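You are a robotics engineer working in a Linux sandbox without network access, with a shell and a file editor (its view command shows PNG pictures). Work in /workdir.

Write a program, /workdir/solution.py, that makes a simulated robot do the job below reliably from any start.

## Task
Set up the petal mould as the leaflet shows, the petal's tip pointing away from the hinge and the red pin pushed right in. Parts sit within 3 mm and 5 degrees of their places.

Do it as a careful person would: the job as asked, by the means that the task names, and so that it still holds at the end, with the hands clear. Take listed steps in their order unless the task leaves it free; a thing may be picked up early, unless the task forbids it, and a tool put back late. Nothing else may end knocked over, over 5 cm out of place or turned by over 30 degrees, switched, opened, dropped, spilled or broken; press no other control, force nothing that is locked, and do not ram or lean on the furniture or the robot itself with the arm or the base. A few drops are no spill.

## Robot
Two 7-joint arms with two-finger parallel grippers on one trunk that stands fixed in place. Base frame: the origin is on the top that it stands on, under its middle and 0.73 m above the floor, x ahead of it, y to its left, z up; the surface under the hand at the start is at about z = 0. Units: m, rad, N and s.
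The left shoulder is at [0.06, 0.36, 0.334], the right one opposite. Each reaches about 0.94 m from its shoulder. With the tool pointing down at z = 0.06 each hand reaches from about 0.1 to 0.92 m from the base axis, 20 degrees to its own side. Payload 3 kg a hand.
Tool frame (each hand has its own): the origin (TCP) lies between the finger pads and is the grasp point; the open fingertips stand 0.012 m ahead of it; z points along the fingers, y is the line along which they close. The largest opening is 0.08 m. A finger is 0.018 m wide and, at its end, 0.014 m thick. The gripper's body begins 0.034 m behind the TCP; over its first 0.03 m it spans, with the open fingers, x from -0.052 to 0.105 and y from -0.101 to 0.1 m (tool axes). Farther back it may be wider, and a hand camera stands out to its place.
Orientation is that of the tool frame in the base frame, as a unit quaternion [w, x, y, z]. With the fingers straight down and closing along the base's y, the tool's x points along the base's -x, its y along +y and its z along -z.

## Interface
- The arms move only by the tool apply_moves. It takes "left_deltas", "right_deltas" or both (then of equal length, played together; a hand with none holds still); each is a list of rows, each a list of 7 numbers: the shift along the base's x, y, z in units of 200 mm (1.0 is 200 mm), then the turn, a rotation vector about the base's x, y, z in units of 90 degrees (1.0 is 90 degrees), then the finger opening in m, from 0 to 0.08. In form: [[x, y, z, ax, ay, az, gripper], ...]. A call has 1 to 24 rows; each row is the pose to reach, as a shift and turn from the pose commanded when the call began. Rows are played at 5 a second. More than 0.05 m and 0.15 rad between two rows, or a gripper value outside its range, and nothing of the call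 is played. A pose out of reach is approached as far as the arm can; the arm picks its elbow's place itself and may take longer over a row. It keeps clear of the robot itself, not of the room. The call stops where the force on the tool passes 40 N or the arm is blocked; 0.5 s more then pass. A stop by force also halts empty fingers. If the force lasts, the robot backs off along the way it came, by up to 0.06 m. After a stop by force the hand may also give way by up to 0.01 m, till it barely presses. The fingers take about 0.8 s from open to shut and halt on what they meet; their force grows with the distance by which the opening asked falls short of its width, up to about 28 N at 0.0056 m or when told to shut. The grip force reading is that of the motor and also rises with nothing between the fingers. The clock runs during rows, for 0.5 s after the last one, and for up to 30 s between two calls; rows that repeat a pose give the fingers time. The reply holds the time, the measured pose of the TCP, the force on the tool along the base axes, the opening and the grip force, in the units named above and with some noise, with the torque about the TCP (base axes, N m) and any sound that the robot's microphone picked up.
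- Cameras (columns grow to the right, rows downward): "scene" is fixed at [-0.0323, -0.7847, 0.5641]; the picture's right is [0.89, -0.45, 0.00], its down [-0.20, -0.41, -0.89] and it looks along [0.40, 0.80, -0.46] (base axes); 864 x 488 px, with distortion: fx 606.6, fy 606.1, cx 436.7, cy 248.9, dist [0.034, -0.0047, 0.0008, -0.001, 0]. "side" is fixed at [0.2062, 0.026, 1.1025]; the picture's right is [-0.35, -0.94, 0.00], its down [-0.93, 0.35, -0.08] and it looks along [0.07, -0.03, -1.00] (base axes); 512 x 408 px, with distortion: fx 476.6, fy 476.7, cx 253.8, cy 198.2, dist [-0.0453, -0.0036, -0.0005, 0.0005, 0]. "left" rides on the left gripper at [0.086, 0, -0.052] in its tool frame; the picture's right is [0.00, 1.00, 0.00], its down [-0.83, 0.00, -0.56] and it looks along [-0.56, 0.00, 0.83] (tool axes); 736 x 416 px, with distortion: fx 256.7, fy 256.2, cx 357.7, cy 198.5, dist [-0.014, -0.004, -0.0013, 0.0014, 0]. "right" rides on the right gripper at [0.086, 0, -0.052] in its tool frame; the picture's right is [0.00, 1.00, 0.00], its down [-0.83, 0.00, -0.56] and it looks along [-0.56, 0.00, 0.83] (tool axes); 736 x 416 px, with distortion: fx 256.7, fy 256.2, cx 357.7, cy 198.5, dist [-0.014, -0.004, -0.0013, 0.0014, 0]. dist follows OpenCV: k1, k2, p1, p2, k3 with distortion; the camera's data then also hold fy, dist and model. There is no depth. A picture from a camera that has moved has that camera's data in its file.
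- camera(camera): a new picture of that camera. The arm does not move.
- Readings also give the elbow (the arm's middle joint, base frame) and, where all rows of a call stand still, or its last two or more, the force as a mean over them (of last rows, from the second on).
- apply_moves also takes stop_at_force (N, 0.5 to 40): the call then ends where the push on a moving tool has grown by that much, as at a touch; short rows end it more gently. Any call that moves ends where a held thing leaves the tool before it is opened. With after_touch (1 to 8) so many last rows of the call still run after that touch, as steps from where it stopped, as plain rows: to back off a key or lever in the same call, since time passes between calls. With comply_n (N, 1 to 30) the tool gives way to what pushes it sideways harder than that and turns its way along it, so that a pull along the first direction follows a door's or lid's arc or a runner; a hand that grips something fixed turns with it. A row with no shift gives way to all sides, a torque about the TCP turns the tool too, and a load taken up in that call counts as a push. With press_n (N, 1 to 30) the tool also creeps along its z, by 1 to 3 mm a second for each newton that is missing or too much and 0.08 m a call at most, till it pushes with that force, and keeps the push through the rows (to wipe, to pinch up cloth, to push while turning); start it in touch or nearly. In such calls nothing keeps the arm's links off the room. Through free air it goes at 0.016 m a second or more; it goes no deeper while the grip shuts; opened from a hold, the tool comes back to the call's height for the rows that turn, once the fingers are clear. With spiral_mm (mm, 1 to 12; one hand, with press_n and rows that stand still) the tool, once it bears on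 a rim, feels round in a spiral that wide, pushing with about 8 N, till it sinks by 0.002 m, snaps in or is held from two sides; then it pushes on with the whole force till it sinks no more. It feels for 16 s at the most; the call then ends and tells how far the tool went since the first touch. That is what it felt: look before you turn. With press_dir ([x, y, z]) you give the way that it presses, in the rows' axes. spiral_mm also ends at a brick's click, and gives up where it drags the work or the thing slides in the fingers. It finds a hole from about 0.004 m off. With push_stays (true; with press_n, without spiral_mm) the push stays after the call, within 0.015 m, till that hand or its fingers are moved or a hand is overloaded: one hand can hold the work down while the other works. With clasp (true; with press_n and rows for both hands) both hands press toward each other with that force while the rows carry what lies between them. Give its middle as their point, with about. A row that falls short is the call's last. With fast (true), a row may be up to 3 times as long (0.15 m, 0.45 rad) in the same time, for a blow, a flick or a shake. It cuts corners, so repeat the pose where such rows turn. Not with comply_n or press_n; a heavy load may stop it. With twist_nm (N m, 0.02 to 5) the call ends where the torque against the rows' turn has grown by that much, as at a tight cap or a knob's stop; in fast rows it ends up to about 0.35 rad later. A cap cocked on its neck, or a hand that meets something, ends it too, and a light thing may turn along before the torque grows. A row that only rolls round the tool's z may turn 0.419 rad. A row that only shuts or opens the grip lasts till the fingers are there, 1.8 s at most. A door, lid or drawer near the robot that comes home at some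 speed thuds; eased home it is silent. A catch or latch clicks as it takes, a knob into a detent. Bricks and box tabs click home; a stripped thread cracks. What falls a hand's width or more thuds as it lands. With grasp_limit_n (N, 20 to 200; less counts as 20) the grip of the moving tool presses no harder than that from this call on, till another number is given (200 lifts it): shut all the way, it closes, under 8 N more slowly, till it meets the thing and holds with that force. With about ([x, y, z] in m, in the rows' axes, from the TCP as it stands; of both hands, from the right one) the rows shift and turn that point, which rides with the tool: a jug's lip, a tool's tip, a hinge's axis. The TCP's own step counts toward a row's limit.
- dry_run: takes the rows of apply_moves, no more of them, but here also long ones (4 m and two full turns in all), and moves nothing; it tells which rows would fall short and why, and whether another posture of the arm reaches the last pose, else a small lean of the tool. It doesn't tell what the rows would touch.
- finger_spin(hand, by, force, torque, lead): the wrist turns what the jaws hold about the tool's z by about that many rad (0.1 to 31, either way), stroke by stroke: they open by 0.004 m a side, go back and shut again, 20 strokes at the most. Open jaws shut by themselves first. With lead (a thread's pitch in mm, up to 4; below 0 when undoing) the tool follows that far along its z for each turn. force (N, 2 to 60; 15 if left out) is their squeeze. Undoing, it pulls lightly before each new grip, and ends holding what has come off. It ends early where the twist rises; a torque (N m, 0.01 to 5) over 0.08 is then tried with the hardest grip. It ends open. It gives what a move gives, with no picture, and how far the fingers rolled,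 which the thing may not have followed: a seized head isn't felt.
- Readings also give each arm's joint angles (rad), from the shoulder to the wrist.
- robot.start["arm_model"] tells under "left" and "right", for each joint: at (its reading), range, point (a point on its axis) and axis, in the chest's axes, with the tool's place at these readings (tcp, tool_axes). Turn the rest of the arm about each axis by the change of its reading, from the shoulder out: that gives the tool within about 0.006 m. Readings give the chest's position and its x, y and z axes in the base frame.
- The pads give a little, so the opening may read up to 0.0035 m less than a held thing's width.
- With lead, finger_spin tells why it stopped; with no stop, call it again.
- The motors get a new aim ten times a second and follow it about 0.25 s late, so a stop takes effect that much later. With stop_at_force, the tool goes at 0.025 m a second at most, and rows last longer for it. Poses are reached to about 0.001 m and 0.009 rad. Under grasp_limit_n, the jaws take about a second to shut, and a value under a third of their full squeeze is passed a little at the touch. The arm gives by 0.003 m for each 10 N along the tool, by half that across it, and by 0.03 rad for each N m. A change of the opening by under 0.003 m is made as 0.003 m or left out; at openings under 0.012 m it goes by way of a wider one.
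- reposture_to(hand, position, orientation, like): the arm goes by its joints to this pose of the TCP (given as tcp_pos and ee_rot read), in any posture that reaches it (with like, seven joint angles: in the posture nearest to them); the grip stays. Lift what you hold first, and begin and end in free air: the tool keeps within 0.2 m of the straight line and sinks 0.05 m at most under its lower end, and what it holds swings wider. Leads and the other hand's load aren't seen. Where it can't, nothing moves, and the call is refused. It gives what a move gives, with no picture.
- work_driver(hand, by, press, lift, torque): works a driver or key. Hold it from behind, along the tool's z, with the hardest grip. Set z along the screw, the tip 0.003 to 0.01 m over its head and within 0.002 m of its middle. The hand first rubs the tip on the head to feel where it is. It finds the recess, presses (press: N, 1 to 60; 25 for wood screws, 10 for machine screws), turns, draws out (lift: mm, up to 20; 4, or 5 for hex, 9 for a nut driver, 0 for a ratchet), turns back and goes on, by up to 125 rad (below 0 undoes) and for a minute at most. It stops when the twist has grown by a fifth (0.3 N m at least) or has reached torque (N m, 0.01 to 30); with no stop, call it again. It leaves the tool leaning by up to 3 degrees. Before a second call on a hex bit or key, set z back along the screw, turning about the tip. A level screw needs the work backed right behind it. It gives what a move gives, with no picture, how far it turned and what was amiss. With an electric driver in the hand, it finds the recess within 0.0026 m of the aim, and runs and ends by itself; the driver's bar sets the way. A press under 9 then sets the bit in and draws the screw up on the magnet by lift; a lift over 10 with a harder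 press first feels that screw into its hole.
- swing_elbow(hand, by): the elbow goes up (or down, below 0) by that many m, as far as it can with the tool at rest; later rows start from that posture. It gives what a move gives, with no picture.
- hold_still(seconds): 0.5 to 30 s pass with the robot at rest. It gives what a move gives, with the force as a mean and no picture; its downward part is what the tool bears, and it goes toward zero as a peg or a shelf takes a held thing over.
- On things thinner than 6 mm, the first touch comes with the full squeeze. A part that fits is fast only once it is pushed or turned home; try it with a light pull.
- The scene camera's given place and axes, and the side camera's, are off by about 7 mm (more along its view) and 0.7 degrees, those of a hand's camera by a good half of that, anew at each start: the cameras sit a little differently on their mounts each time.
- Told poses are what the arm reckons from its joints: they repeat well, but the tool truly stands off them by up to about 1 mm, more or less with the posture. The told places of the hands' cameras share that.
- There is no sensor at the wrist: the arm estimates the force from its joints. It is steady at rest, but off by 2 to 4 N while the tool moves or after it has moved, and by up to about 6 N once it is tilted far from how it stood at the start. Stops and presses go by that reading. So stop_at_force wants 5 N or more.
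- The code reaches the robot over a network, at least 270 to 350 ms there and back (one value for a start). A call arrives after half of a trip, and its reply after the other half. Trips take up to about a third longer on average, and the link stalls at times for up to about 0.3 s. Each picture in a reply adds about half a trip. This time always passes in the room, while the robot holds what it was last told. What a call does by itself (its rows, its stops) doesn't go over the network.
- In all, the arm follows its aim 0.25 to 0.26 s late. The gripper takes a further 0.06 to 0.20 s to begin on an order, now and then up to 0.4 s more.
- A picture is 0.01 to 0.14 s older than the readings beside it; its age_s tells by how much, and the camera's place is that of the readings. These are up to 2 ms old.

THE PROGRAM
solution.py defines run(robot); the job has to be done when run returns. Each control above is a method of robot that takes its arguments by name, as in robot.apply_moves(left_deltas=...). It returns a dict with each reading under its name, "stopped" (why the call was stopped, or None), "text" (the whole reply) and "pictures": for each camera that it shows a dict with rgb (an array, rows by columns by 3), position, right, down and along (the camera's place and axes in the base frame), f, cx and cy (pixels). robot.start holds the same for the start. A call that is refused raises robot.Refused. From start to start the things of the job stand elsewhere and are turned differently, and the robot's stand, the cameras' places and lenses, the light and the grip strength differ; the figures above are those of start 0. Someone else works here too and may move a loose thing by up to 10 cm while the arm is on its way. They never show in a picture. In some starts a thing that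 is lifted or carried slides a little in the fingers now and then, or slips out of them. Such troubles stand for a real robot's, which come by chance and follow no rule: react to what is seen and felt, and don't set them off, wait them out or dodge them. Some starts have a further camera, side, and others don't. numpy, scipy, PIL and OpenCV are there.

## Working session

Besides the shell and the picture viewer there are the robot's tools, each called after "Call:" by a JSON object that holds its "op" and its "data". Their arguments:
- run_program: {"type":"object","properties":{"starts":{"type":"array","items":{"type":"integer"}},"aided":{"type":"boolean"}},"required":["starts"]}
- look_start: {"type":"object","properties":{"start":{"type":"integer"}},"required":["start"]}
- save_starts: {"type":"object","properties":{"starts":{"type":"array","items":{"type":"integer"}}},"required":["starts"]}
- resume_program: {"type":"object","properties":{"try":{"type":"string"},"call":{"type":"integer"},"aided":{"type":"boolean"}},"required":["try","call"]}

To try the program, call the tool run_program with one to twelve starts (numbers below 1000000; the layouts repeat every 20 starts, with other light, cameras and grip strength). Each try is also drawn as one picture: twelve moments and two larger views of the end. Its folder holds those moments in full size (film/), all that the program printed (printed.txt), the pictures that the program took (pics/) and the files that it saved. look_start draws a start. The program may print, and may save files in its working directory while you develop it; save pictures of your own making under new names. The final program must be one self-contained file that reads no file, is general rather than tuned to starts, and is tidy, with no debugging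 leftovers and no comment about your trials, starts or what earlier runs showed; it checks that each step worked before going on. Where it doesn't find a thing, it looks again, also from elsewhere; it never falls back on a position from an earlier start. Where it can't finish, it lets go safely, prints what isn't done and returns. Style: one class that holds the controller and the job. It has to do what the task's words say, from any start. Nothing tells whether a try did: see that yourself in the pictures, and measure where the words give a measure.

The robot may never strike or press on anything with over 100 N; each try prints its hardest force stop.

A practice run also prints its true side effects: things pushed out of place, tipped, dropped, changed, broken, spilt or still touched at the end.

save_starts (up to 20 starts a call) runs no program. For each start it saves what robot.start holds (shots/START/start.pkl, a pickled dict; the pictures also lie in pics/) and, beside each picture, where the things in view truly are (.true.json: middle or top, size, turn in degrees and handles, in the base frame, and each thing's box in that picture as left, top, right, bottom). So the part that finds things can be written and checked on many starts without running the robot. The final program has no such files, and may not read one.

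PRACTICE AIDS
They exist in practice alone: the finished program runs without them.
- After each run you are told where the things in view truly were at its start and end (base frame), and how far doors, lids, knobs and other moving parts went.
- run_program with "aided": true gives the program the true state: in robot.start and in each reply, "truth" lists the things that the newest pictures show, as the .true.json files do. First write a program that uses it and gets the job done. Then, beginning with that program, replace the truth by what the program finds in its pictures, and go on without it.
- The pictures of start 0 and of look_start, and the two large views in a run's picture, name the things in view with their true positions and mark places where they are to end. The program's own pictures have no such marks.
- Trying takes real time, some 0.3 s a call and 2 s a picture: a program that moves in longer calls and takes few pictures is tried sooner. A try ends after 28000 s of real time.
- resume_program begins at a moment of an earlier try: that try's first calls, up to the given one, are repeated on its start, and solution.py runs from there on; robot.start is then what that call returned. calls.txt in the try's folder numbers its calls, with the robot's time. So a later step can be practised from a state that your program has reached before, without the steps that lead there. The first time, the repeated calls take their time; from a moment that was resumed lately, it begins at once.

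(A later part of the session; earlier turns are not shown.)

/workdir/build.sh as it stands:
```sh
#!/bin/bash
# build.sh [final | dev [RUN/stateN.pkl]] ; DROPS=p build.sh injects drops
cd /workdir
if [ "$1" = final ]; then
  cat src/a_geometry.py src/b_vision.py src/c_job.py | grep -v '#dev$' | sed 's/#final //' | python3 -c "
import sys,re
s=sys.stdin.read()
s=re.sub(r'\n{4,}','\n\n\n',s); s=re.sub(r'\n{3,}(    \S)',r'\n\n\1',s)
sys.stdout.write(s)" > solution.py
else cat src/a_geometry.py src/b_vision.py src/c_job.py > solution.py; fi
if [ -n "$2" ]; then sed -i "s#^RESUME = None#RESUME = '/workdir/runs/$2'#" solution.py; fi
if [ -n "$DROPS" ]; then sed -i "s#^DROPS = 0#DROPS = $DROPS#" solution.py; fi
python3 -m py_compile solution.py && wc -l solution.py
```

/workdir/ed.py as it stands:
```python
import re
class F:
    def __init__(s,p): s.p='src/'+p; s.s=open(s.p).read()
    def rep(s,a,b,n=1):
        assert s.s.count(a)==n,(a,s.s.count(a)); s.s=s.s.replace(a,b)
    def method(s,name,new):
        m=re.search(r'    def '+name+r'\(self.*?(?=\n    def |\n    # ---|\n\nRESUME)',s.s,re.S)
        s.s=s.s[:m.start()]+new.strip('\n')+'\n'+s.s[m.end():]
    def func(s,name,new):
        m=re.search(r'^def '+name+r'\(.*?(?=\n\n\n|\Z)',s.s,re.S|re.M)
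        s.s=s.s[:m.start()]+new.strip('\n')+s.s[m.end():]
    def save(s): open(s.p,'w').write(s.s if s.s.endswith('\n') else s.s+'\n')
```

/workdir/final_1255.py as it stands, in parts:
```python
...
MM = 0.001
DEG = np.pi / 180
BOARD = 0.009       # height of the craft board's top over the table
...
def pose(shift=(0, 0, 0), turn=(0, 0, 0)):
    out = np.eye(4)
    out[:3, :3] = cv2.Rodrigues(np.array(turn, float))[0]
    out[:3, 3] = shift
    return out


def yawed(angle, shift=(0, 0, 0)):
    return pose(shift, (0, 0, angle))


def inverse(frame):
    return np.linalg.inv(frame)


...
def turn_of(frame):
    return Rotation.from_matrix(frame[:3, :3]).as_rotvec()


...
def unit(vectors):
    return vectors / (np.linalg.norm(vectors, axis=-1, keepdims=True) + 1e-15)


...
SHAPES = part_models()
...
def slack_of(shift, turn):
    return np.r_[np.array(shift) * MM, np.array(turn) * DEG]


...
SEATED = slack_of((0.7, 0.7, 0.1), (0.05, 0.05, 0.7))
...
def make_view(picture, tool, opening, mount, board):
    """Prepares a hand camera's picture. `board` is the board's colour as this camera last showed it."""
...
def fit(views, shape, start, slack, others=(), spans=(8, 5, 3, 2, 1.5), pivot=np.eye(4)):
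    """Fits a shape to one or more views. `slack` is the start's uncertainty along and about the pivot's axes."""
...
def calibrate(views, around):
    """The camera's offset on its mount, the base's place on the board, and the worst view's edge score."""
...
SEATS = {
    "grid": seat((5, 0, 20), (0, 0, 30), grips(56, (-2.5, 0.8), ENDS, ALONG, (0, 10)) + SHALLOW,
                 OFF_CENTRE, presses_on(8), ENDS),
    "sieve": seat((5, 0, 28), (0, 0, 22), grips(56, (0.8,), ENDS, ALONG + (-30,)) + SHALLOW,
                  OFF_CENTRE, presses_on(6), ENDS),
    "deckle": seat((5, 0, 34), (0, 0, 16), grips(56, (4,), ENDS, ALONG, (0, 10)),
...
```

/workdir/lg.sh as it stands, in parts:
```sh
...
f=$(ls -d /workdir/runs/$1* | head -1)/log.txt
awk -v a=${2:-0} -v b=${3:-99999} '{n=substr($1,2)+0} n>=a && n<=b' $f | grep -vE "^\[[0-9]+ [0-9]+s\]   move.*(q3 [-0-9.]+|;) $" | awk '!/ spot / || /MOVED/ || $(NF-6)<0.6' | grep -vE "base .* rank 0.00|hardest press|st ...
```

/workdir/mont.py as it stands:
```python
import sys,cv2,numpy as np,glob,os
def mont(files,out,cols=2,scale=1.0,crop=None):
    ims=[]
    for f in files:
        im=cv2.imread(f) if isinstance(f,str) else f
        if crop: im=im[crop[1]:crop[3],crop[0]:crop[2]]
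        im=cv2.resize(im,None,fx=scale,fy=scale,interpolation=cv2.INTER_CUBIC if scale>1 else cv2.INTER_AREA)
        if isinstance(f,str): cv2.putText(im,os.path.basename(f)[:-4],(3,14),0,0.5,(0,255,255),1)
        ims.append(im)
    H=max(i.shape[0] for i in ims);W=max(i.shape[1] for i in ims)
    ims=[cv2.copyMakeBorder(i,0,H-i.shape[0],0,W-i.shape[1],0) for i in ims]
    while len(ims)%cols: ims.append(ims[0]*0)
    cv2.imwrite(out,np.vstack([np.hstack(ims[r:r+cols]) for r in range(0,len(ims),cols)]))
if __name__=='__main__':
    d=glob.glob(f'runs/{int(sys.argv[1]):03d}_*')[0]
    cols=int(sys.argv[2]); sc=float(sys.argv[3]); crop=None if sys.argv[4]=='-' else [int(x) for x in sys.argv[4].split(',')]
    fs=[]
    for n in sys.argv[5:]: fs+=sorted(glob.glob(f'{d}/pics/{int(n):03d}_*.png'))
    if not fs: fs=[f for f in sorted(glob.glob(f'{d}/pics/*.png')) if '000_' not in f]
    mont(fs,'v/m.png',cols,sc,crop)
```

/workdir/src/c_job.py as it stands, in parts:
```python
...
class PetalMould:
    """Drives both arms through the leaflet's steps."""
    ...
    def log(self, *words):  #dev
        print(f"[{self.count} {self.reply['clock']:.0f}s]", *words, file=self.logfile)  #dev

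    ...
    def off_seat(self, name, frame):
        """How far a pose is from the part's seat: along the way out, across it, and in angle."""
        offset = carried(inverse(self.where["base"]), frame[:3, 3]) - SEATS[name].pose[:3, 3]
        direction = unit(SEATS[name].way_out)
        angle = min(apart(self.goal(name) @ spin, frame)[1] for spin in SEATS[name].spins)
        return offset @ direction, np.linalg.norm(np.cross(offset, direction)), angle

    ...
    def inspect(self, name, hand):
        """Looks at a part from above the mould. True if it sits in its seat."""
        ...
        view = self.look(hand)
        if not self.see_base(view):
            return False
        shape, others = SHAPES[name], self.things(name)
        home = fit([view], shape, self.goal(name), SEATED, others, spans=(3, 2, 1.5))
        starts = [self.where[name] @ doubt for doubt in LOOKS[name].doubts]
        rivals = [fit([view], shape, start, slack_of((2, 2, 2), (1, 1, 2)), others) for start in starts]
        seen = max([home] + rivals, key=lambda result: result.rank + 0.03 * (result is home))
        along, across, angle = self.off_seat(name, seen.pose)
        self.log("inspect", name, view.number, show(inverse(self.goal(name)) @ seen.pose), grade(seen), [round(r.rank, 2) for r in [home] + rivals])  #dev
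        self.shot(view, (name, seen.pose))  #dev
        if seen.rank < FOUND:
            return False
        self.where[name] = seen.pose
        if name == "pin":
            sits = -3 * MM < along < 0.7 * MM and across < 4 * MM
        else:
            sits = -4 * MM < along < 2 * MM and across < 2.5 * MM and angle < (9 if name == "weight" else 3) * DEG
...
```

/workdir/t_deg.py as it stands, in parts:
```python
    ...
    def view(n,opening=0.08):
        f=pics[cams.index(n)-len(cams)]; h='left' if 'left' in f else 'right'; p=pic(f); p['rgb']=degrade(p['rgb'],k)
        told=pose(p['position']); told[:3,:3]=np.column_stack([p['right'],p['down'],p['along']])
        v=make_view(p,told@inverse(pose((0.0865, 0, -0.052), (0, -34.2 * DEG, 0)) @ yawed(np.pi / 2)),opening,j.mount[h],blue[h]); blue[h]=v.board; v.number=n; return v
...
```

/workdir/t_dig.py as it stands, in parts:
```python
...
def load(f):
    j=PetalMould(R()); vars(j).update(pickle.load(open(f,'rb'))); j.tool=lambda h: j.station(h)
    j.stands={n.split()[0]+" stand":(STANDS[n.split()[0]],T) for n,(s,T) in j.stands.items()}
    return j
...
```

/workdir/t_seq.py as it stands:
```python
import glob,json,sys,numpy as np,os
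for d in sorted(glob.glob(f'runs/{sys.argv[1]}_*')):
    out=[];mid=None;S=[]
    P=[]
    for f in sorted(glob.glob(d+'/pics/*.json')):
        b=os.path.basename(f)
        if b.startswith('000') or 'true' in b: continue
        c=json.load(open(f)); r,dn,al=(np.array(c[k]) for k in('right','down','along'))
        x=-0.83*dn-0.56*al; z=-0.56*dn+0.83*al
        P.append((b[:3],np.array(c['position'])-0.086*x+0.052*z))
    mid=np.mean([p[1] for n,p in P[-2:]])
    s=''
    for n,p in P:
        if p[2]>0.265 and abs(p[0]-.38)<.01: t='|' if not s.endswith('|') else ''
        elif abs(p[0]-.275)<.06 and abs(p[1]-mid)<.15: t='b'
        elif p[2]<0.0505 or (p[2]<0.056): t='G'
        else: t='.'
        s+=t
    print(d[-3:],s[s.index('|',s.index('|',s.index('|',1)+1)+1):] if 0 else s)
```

View /workdir/v/m.png

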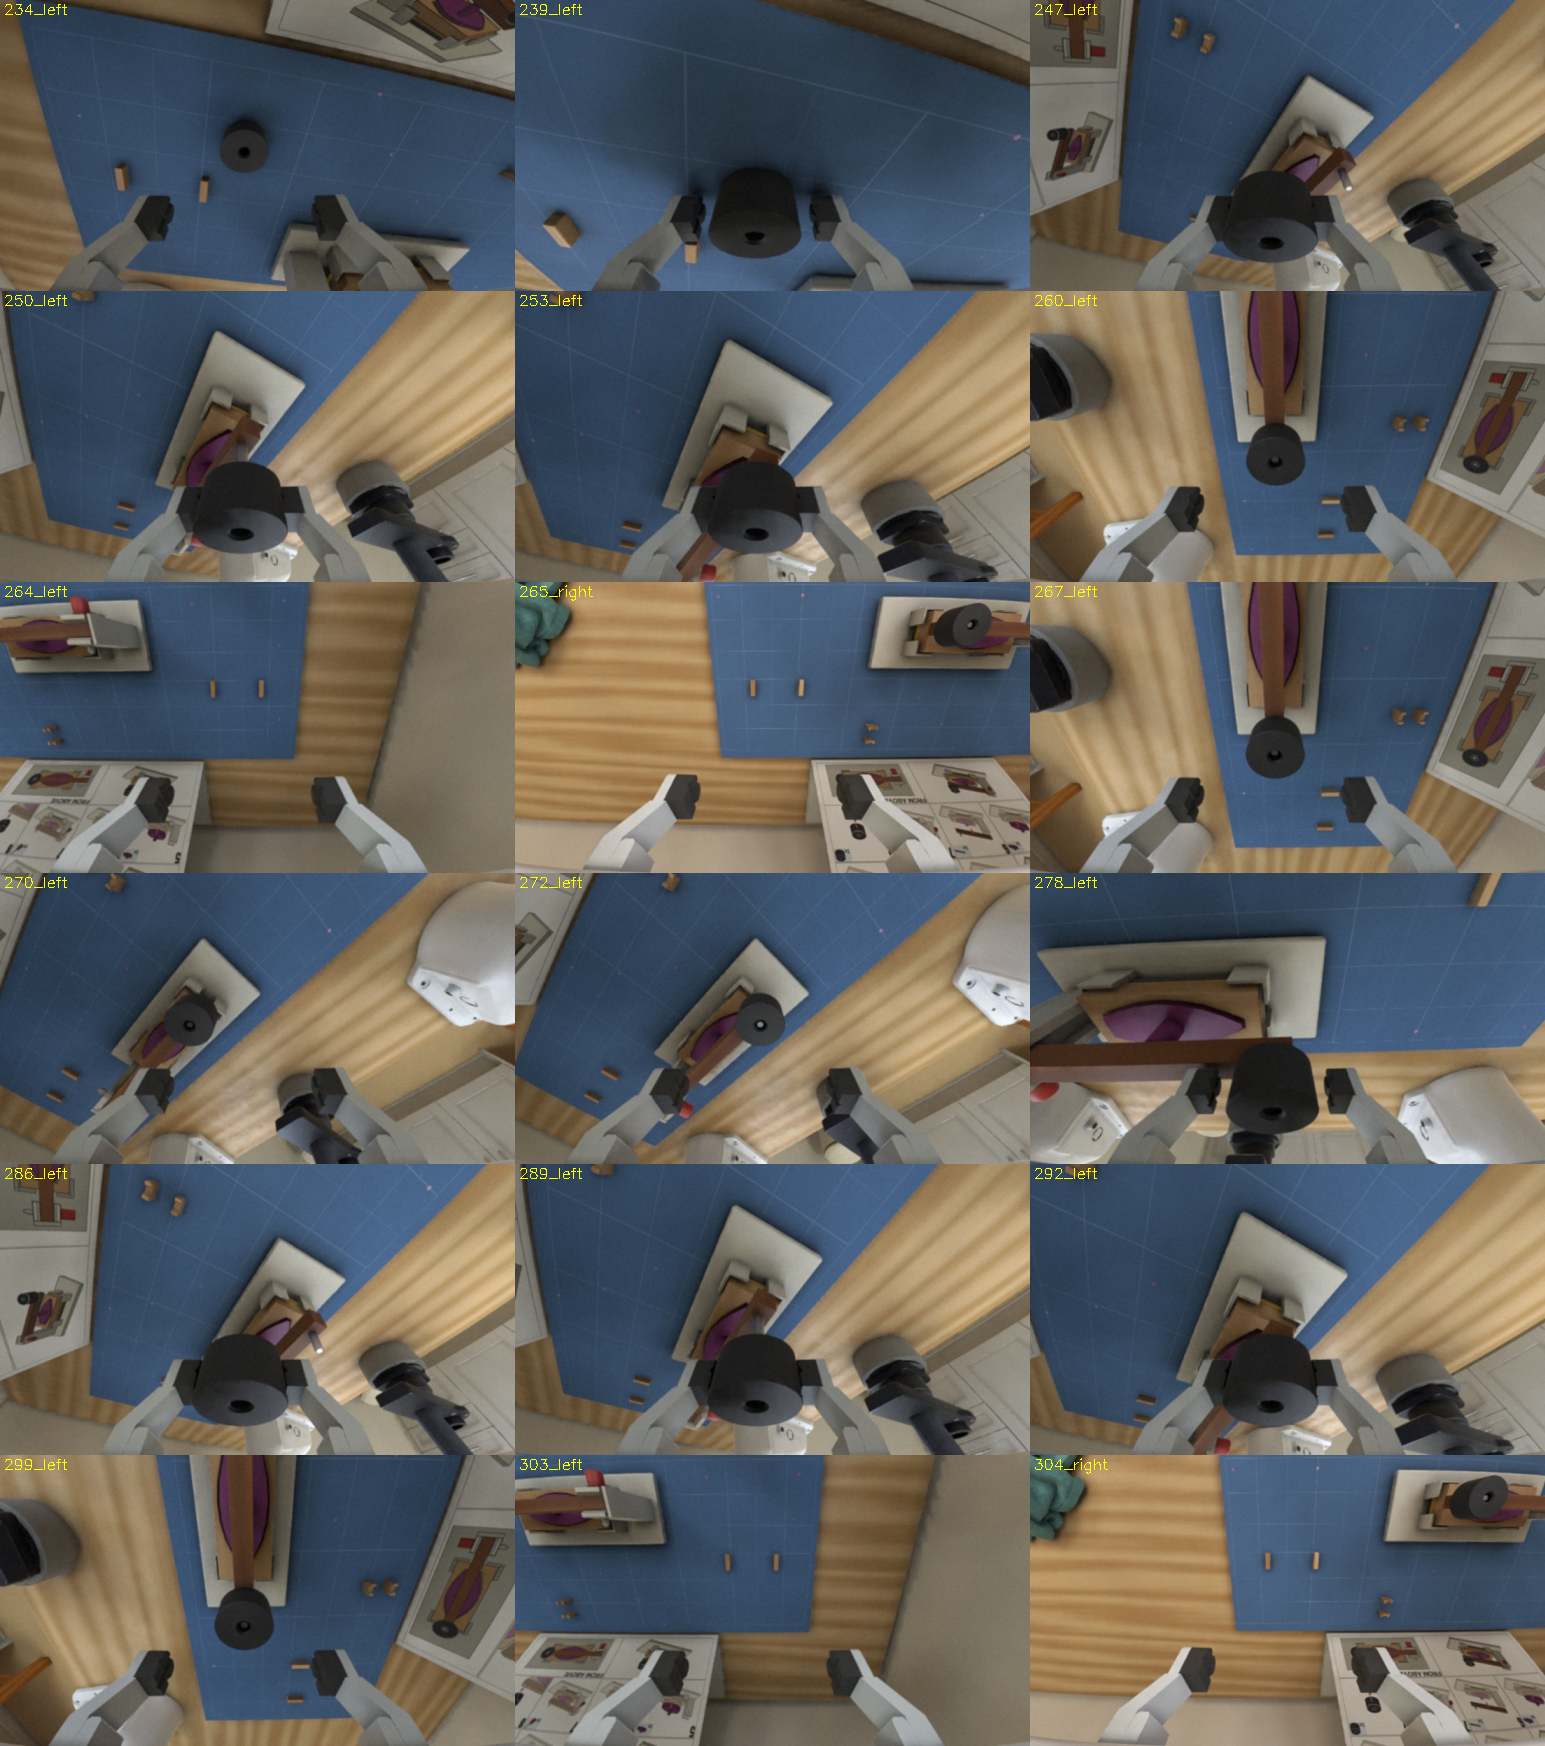

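```bash
cd /workdir; cat > t_replay.py <<'E'
import glob,json,sys,os,numpy as np,cv2
import importlib.util
sp=importlib.util.spec_from_file_location('S','/workdir/final_1255.py'); S=importlib.util.module_from_spec(sp); sp.loader.exec_module(S)
globals().update({k:v for k,v in vars(S).items() if not k.startswith('__')})
def show(f): return np.round(np.r_[f[:3,3]/MM,turn_of(f)/DEG],1).tolist()
def pics(run): return [f for f in sorted(glob.glob(f'runs/{run}/pics/*.png')) if '/000_' not in f]
def V(f,mount=np.eye(4),opening=0.08,blue=None):
    c=json.load(open(f[:-3]+'json')); c['rgb']=cv2.imread(f)[...,::-1].copy()
    r,dn,al=(np.array(c[k]) for k in('right','down','along'))
    x=unit(-0.83*dn-0.56*al); z=unit(-0.56*dn+0.83*al)
    T=pose(np.array(c['position'])-0.086*x+0.052*z); u,_,w=np.linalg.svd(np.c_[x,r,z]); T[:3,:3]=u@w
    return make_view(c,T,opening,mount,blue)
def cal(run,hand,y):
    P=pics(run); fs=[f for f in P if hand in f]
    fs=fs[1:4]
    vs=[V(f) for f in fs]
    m,b,q=calibrate(vs,yawed(-np.pi/2,(0.275,y,BOARD))); print(hand,[os.path.basename(f) for f in fs],show(m),show(b),round(q,2))
    return m,b,vs[0].board
if __name__=='__main__':
    run='049_start247'
    m,b,blue=cal(run,'left',0.035)
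    for n in (260,267,299):
        v=V(f'runs/{run}/pics/{n}_left.png',m,blue=blue)
        seated=[(SHAPES[k],b@SEATS[k].pose) for k in SEATS if k!='weight']
        r=fit([v],SHAPES['base'],b,slack_of((3,3,.3),(.03,.03,1)),seated); bb=r.pose
        print(n,'base',show(bb),round(r.edges,2),round(r.share,2))
        others=[(SHAPES['base'],bb)]+[(SHAPES[k],bb@SEATS[k].pose) for k in SEATS if k!='weight']
        g=bb@SEATS['weight'].pose
        h=fit([v],SHAPES['weight'],g,SEATED,others,spans=(3,2,1.5)); print('  home',show(inverse(g)@h.pose),round(h.rank,2))
        for st in (g,g@pose((0,.001,0)),g@pose((0,-.001,0)),g@pose((0.001,0,0),(0,3*DEG,0))):
            h=fit([v],SHAPES['weight'],st,slack_of((2,2,2),(1,1,2)),others); print('  rival',show(inverse(g)@h.pose),round(h.rank,2))
E
python3 t_replay.py; grep -h "inspect weight" runs/04[5-7]_*/log.txt | sed -E 's/np.float64//g' | cut -c1-150
```

```text
left ['008_left.png', '011_left.png', '014_left.png'] [5.7, 0.1, -0.1, -0.1, -0.2, 0.3] [274.5, 36.0, 9.0, -0.0, -0.0, -90.2] 0.81
260 base [274.7, 36.2, 9.4, -0.0, 0.0, -90.2] 0.81 0.27
  home [1.1, 1.5, -0.0, -0.0, 0.0, 0.0] 0.56
  rival [2.3, 1.8, -2.1, -0.2, 0.0, -0.1] 0.84
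  rival [2.3, 1.8, -2.1, -0.1, 0.0, -0.1] 0.84
  rival [2.3, 1.8, -2.1, -0.2, 0.0, -0.1] 0.84
  rival [2.1, 1.7, -2.1, -0.3, 1.9, 0.2] 0.78
267 base [274.9, 36.2, 9.3, -0.0, 0.0, -90.3] 0.78 0.27
  home [1.2, 1.6, -0.0, -0.0, 0.0, 0.0] 0.56
  rival [2.2, 1.8, -2.2, 0.0, 0.3, 0.1] 0.83
  rival [2.2, 1.8, -2.2, 0.0, 0.3, 0.2] 0.83
  rival [2.2, 1.8, -2.2, -0.0, 0.3, 0.1] 0.83
  rival [1.9, 1.8, -2.2, -0.1, 1.8, 0.1] 0.8
299 base [274.7, 36.3, 9.3, -0.0, 0.0, -90.2] 0.79 0.27
  home [0.4, 0.8, -0.0, 0.0, 0.0, -0.0] 0.56
  rival [1.3, 0.9, -2.3, 0.0, 0.1, 0.1] 0.86
  rival [1.3, 0.9, -2.3, 0.0, 0.1, 0.0] 0.86
  rival [1.3, 0.9, -2.3, 0.0, 0.1, 0.1] 0.85
  rival [1.1, 0.9, -2.2, 0.0, 1.1, -0.0] 0.82
[270 585s] inspect weight 270 [-0.7, 0.1, -1.1, 0.3, 0.6, -0.3] rank 0.84 e 0.84 c 1.00 s 1.00 [(0.74), (0.84)]
[276 541s] inspect weight 276 [0.6, 0.4, -1.2, -0.6, 0.0, -150.0] rank 0.88 e 0.90 c 1.00 s 0.94 [(0.77), (0.88)]
[252 512s] inspect weight 252 [1.3, 0.5, -1.5, -0.1, 0.3, 30.1] rank 0.87 e 0.89 c 1.00 s 0.94 [(0.75), (0.87)]
[284 608s] inspect weight 284 [2.0, 1.7, -1.3, 0.1, 0.5, 30.3] rank 0.89 e 0.90 c 1.00 s 0.94 [(0.77), (0.89)]
[291 620s] inspect weight 291 [2.2, 1.6, -1.4, 0.2, 0.6, 30.2] rank 0.89 e 0.90 c 1.00 s 0.94 [(0.76), (0.89)]
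[320 676s] inspect weight 320 [0.4, 0.2, -1.3, 0.1, 0.4, 14.5] rank 0.89 e 0.91 c 1.00 s 0.94 [(0.8), (0.89)]
[222 488s] inspect weight 222 [0.1, 0.0, -1.4, 0.3, -0.3, 0.4] rank 0.83 e 0.83 c 1.00 s 1.00 [(0.72), (0.83)]
[369 780s] inspect weight 369 [-0.8, 0.4, -1.5, 0.2, -0.6, 179.9] rank 0.77 e 0.77 c 1.00 s 1.00 [(0.65), (0.77)]
[427 973s] inspect weight 427 [1.0, 0.6, -1.8, -0.0, 0.1, 29.9] rank 0.85 e 0.87 c 1.00 s 0.94 [(0.68), (0.85)]
[376 956s] inspect weight 376 [1.0, -0.1, -2.0, -0.1, 0.1, 15.1] rank 0.87 e 0.88 c 1.00 s 0.94 [(0.64), (0.87)]
[251 555s] inspect weight 251 [1.0, 0.2, -1.5, 0.2, 0.1, 29.7] rank 0.85 e 0.86 c 1.00 s 0.94 [(0.73), (0.85)]
[252 547s] inspect weight 252 [0.5, -0.1, -0.9, 0.3, 0.7, 0.0] rank 0.83 e 0.83 c 1.00 s 1.00 [(0.78), (0.83)]
[249 542s] inspect weight 249 [1.7, 0.7, -2.3, 0.1, -0.1, 29.5] rank 0.84 e 0.85 c 1.00 s 0.94 [(0.58), (0.84)]
[227 497s] inspect weight 227 [1.1, 0.6, -1.4, 0.2, -0.7, -0.3] rank 0.76 e 0.76 c 1.00 s 1.00 [(0.67), (0.76)]
[257 535s] inspect weight 257 [1.4, 0.2, -1.8, 0.3, 0.0, 29.9] rank 0.86 e 0.87 c 1.00 s 0.94 [(0.7), (0.86)]
[254 548s] inspect weight 254 [0.7, -1.5, -2.2, -0.2, 0.1, 30.2] rank 0.86 e 0.88 c 1.00 s 0.94 [(0.62), (0.86)]
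[401 866s] inspect weight 401 [1.0, 0.5, -1.2, 0.1, 0.4, 44.8] rank 0.84 e 0.86 c 1.00 s 0.94 [(0.74), (0.84)]
[245 526s] inspect weight 245 [0.6, 0.2, -1.5, 0.2, 0.2, 29.9] rank 0.89 e 0.90 c 1.00 s 0.94 [(0.7), (0.89)]
[256 561s] inspect weight 256 [0.1, 0.1, -1.7, 1.4, -0.0, -164.6] rank 0.70 e 0.70 c 1.00 s 1.00 [(0.57), (0.7)]
[304 705s] inspect weight 304 [2.1, 1.1, -2.2, -0.0, 0.3, 30.2] rank 0.84 e 0.85 c 1.00 s 0.94 [(0.6), (0.84)]
[256 542s] inspect weight 256 [-0.2, 0.1, -1.8, -0.4, 0.6, -150.4] rank 0.75 e 0.75 c 1.00 s 1.00 [(0.64), (0.75)]
[289 593s] inspect weight 289 [1.7, -0.3, -1.8, 0.1, 0.2, 44.9] rank 0.85 e 0.87 c 1.00 s 0.94 [(0.68), (0.85)]
[365 884s] inspect weight 365 [1.2, -0.0, -1.8, -0.3, 0.2, -120.2] rank 0.87 e 0.89 c 1.00 s 0.94 [(0.7), (0.87)]
[338 716s] inspect weight 338 [0.7, -0.6, -1.0, -0.1, 0.4, 30.0] rank 0.87 e 0.89 c 1.00 s 0.94 [(0.79), (0.87)]
[229 490s] inspect weight 229 [0.1, 1.0, -1.1, 0.0, 0.4, 15.0] rank 0.90 e 0.91 c 1.00 s 0.94 [(0.79), (0.9)]
[242 513s] inspect weight 242 [0.5, -0.5, -1.4, 0.3, -0.6, -0.1] rank 0.77 e 0.77 c 1.00 s 1.00 [(0.67), (0.77)]
[278 578s] inspect weight 278 [-0.1, -0.1, -1.3, -0.1, 0.5, 0.2] rank 0.78 e 0.78 c 1.00 s 1.00 [(0.63), (0.78)]
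[263 568s] inspect weight 263 [1.0, 0.6, -2.4, -0.9, -0.5, -150.3] rank 0.82 e 0.83 c 1.00 s 0.94 [(0.52), (0.82)]
[313 643s] inspect weight 313 [1.5, 0.4, -1.5, 0.3, 0.5, 44.9] rank 0.87 e 0.88 c 1.00 s 0.94 [(0.71), (0.87)]
[292 598s] inspect weight 292 [0.3, 0.3, -1.3, 0.1, 0.6, 30.0] rank 0.87 e 0.88 c 1.00 s 0.94 [(0.75), (0.87)]
[237 479s] inspect weight 237 [0.2, 0.2, -1.6, 0.4, 0.1, 0.5] rank 0.77 e 0.77 c 1.00 s 1.00 [(0.64), (0.77)]
[331 690s] inspect weight 331 [1.8, 0.8, -1.8, 0.2, 0.2, 29.7] rank 0.85 e 0.87 c 1.00 s 0.94 [(0.67), (0.85)]
[261 560s] inspect weight 261 [0.5, 0.5, -1.1, 0.1, -0.1, 0.1] rank 0.78 e 0.78 c 1.00 s 1.00 [(0.72), (0.78)]
[315 646s] inspect weight 315 [0.3, 0.1, -1.5, 0.1, 0.1, 30.1] rank 0.85 e 0.87 c 1.00 s 0.94 [(0.75), (0.85)]
[282 569s] inspect weight 282 [0.7, 0.4, -1.4, 0.0, 0.0, 30.2] rank 0.86 e 0.87 c 1.00 s 0.94 [(0.75), (0.86)]
[225 454s] inspect weight 225 [0.5, 0.5, -1.3, 1.3, -0.4, -179.6] rank 0.80 e 0.80 c 1.00 s 1.00 [(0.69), (0.8)]
[231 488s] inspect weight 231 [0.8, 0.2, -1.6, 0.0, 0.2, 30.6] rank 0.87 e 0.89 c 1.00 s 0.94 [(0.71), (0.87)]
```

```bash
cd /workdir; python3 t_seq.py 047; for d in runs/047_*; do echo -n "$(basename $d):$(grep -c '  move.*left the' $d/log.txt) "; done; echo; python3 - <<'E'
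import glob,json,os,sys,numpy as np
sys.argv=['x']
from mont import mont
import cv2
ims=[]
for run in ('049_start236','049_start245','049_start239','049_start240','049_start241','049_start243','049_start242'):
    P=[]
    for f in sorted(glob.glob(f'runs/{run}/pics/*.json')):
        if '/000_' in f: continue
        c=json.load(open(f)); r,dn,al=(np.array(c[k]) for k in('right','down','along'))
        p=np.array(c['position'])-0.086*(-0.83*dn-0.56*al)+0.052*(-0.56*dn+0.83*al); P.append((f[:-4]+'png',p))
    for i,(f,p) in enumerate(P[:-2]):
        if p[2]<0.056 and P[i+1][1][2]>0.265 and P[i-1][1][2]>0.056:
            n0=int(os.path.basename(f)[:3]); n1=int(os.path.basename(P[i+1][0])[:3]); print(run,n0,n1-n0)
            s=P[i+1][0] if p[1]>0.05 else P[i+2][0]
            a=cv2.resize(cv2.imread(f),None,fx=.4,fy=.4,interpolation=cv2.INTER_AREA); b=cv2.resize(cv2.imread(s)[:270,:] ,(453,166),interpolation=cv2.INTER_AREA)
            im=np.hstack([a[:166],b]); cv2.putText(im,f'{run[-3:]} {n0}',(3,14),0,0.5,(0,255,255),1); ims.append(im)
mont(ims,'v/m.png',2)
E
```

```text
220 |bb|bb|..G.bbb|..GG|..G.bbb|....GG|..G.bbb|..G.bbb|..G.bbb|..G..bb|..G.bbb|
221 |bb|bb|..G.bbb|..G.bbb|....GG|..G.bbb|..G.bbb|..G.bbb|..G..bb|..G.bbb|
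222 |bb|bb|..G.bbb|..G.bbb|..G|...GG|..G.bbb|..G.|..G.bbb|..G.bbb|..G......bb|..G.bbb|
223 |bb|bb|..G.bbb|..G.bbb|....GG|..G.bbb|..G.bbb|....GG|..G.bbb|..G..bb|..G.bbb|
224 |bb|bb|..G.bbb|..G.bbb|..G.bbb|..G.bb.bbb|..G.bbb|..G..bb|..G.bbb|
228 |bb|bb|....GG|..G|..G.bbb|..G.bbb|..|..G|..G.bbb|..G|..G.bbb|..G.bbb|..G..bb|..G.bbb|
229 |bb|bb|..G|....G.bbb|..G.bbb|..G.bbb|..G.bbb|b|..G.bbb|..G..bb|..G.bbb|
230 |bb|bb|..G.bbb|..G.bbb|....GG|..G.bbb|..G.bbb|..G.bbb|..G|....GG|..G..bb|..G.bbb|
232 |bb|bb|..G.bbb|..G|b...G.|..b.b.G|..b.|b.b.|..b.|bbbb|bb......
233 |bb|bb|..G|..G.bbb|..G.bbb|....GG|..G.bbb|..G.bbb|..G.bbb|..G..bb|..G.bbb|
234 |bb|bb|..G.bbb|..G.bbb|..G.bbb|..G.bbb|..G.bbb|..G..bb|..G.bbb|
235 |bb|bb|..G.bbb|..G.bbb|..G.bbb|..G.bbb|..G.bbb|..G..bb|..G.bbb|
047_start220:0 047_start221:0 047_start222:0 047_start223:0 047_start224:0 047_start228:3 047_start229:1 047_start230:1 047_start232:1 047_start233:1 047_start234:0 047_start235:0 
049_start236 42 11
049_start236 135 11
049_start236 189 10
049_start236 243 12
049_start236 385 10
049_start245 109 11
049_start245 130 6
049_start245 177 10
049_start245 197 9
049_start239 111 11
049_start239 134 5
049_start239 250 10
049_start240 201 6
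049_start241 138 10
049_start241 294 5
049_start243 79 11
```

View /workdir/v/m.png

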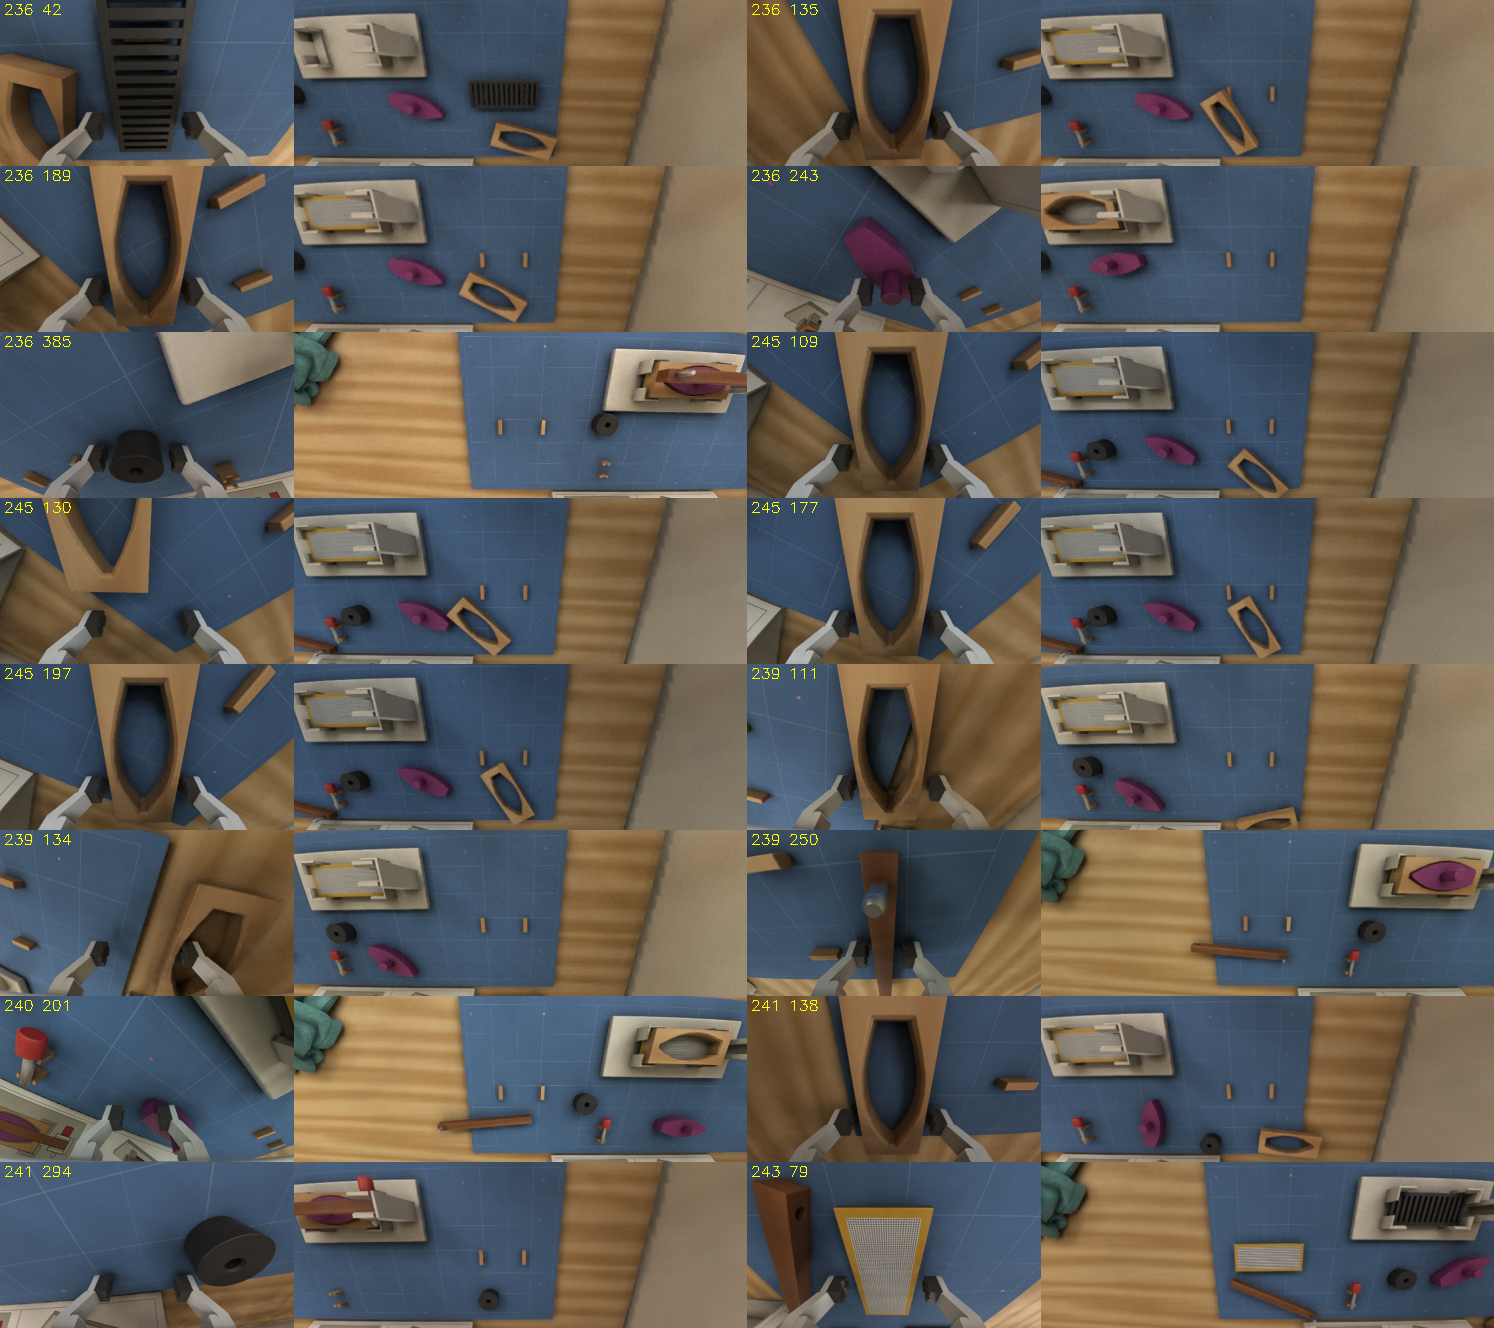

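```bash
cd /workdir; python3 - <<'E'
from ed import F
c=F('c_job.py')
c.rep('''        along, across, angle = self.off_seat(name, seen.pose)
        self.log("inspect"''','''        sunk, sight = -self.off_seat(name, seen.pose)[0], seen.pose[:3, 3] - view.camera[:3, 3]
        if name == "weight" and 0 < sunk < 4 * MM:      # it can't sink into the lever, so it is nearer than it looks
            seen.pose = pose(sunk * sight / sight[2]) @ seen.pose
        along, across, angle = self.off_seat(name, seen.pose)
        self.log("inspect"''')
c.save()
E
./build.sh final; awk 'length>120' solution.py; diff final_1255.py solution.py; cp solution.py final_1335.py
python3 - <<'E'
import sys; sys.argv=['x']
import importlib.util,types
from t_replay import *
sp=importlib.util.spec_from_file_location('N','/workdir/solution.py'); N=importlib.util.module_from_spec(sp); sp.loader.exec_module(N)
run='049_start247'; m,b,blue=cal(run,'left',0.035)
for n in (260,267,299):
    j=N.PetalMould.__new__(N.PetalMould); v=V(f'runs/{run}/pics/{n}_left.png',m,blue=blue)
    j.where={'base':b,'weight':b@SEATS['weight'].pose}; j.seated={k:SEATS[k].pose for k in SEATS if k!='weight'}; j.held=None
    j.opening={'left':.08}; j.travel=lambda *a:True; j.look=lambda h:v
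    ok=j.inspect('weight','left'); print(n,ok,ok and show(inverse(SEATS['weight'].pose)@j.seated['weight']))
E
```

```text
1814 solution.py
1716a1717,1719
>         sunk, sight = -self.off_seat(name, seen.pose)[0], seen.pose[:3, 3] - view.camera[:3, 3]
>         if name == "weight" and 0 < sunk < 4 * MM:      # it can't sink into the lever, so it is nearer than it looks
>             seen.pose = pose(sunk * sight / sight[2]) @ seen.pose
left ['008_left.png', '011_left.png', '014_left.png'] [5.7, 0.1, -0.1, -0.1, -0.2, 0.3] [274.5, 36.0, 9.0, -0.0, -0.0, -90.2] 0.81
260 True [1.1, 1.8, 0.0, -0.2, 0.0, -0.0]
267 True [0.9, 1.9, 0.0, 0.0, 0.3, 0.2]
299 True [0.0, 1.0, 0.0, 0.0, 0.1, 0.1]
```

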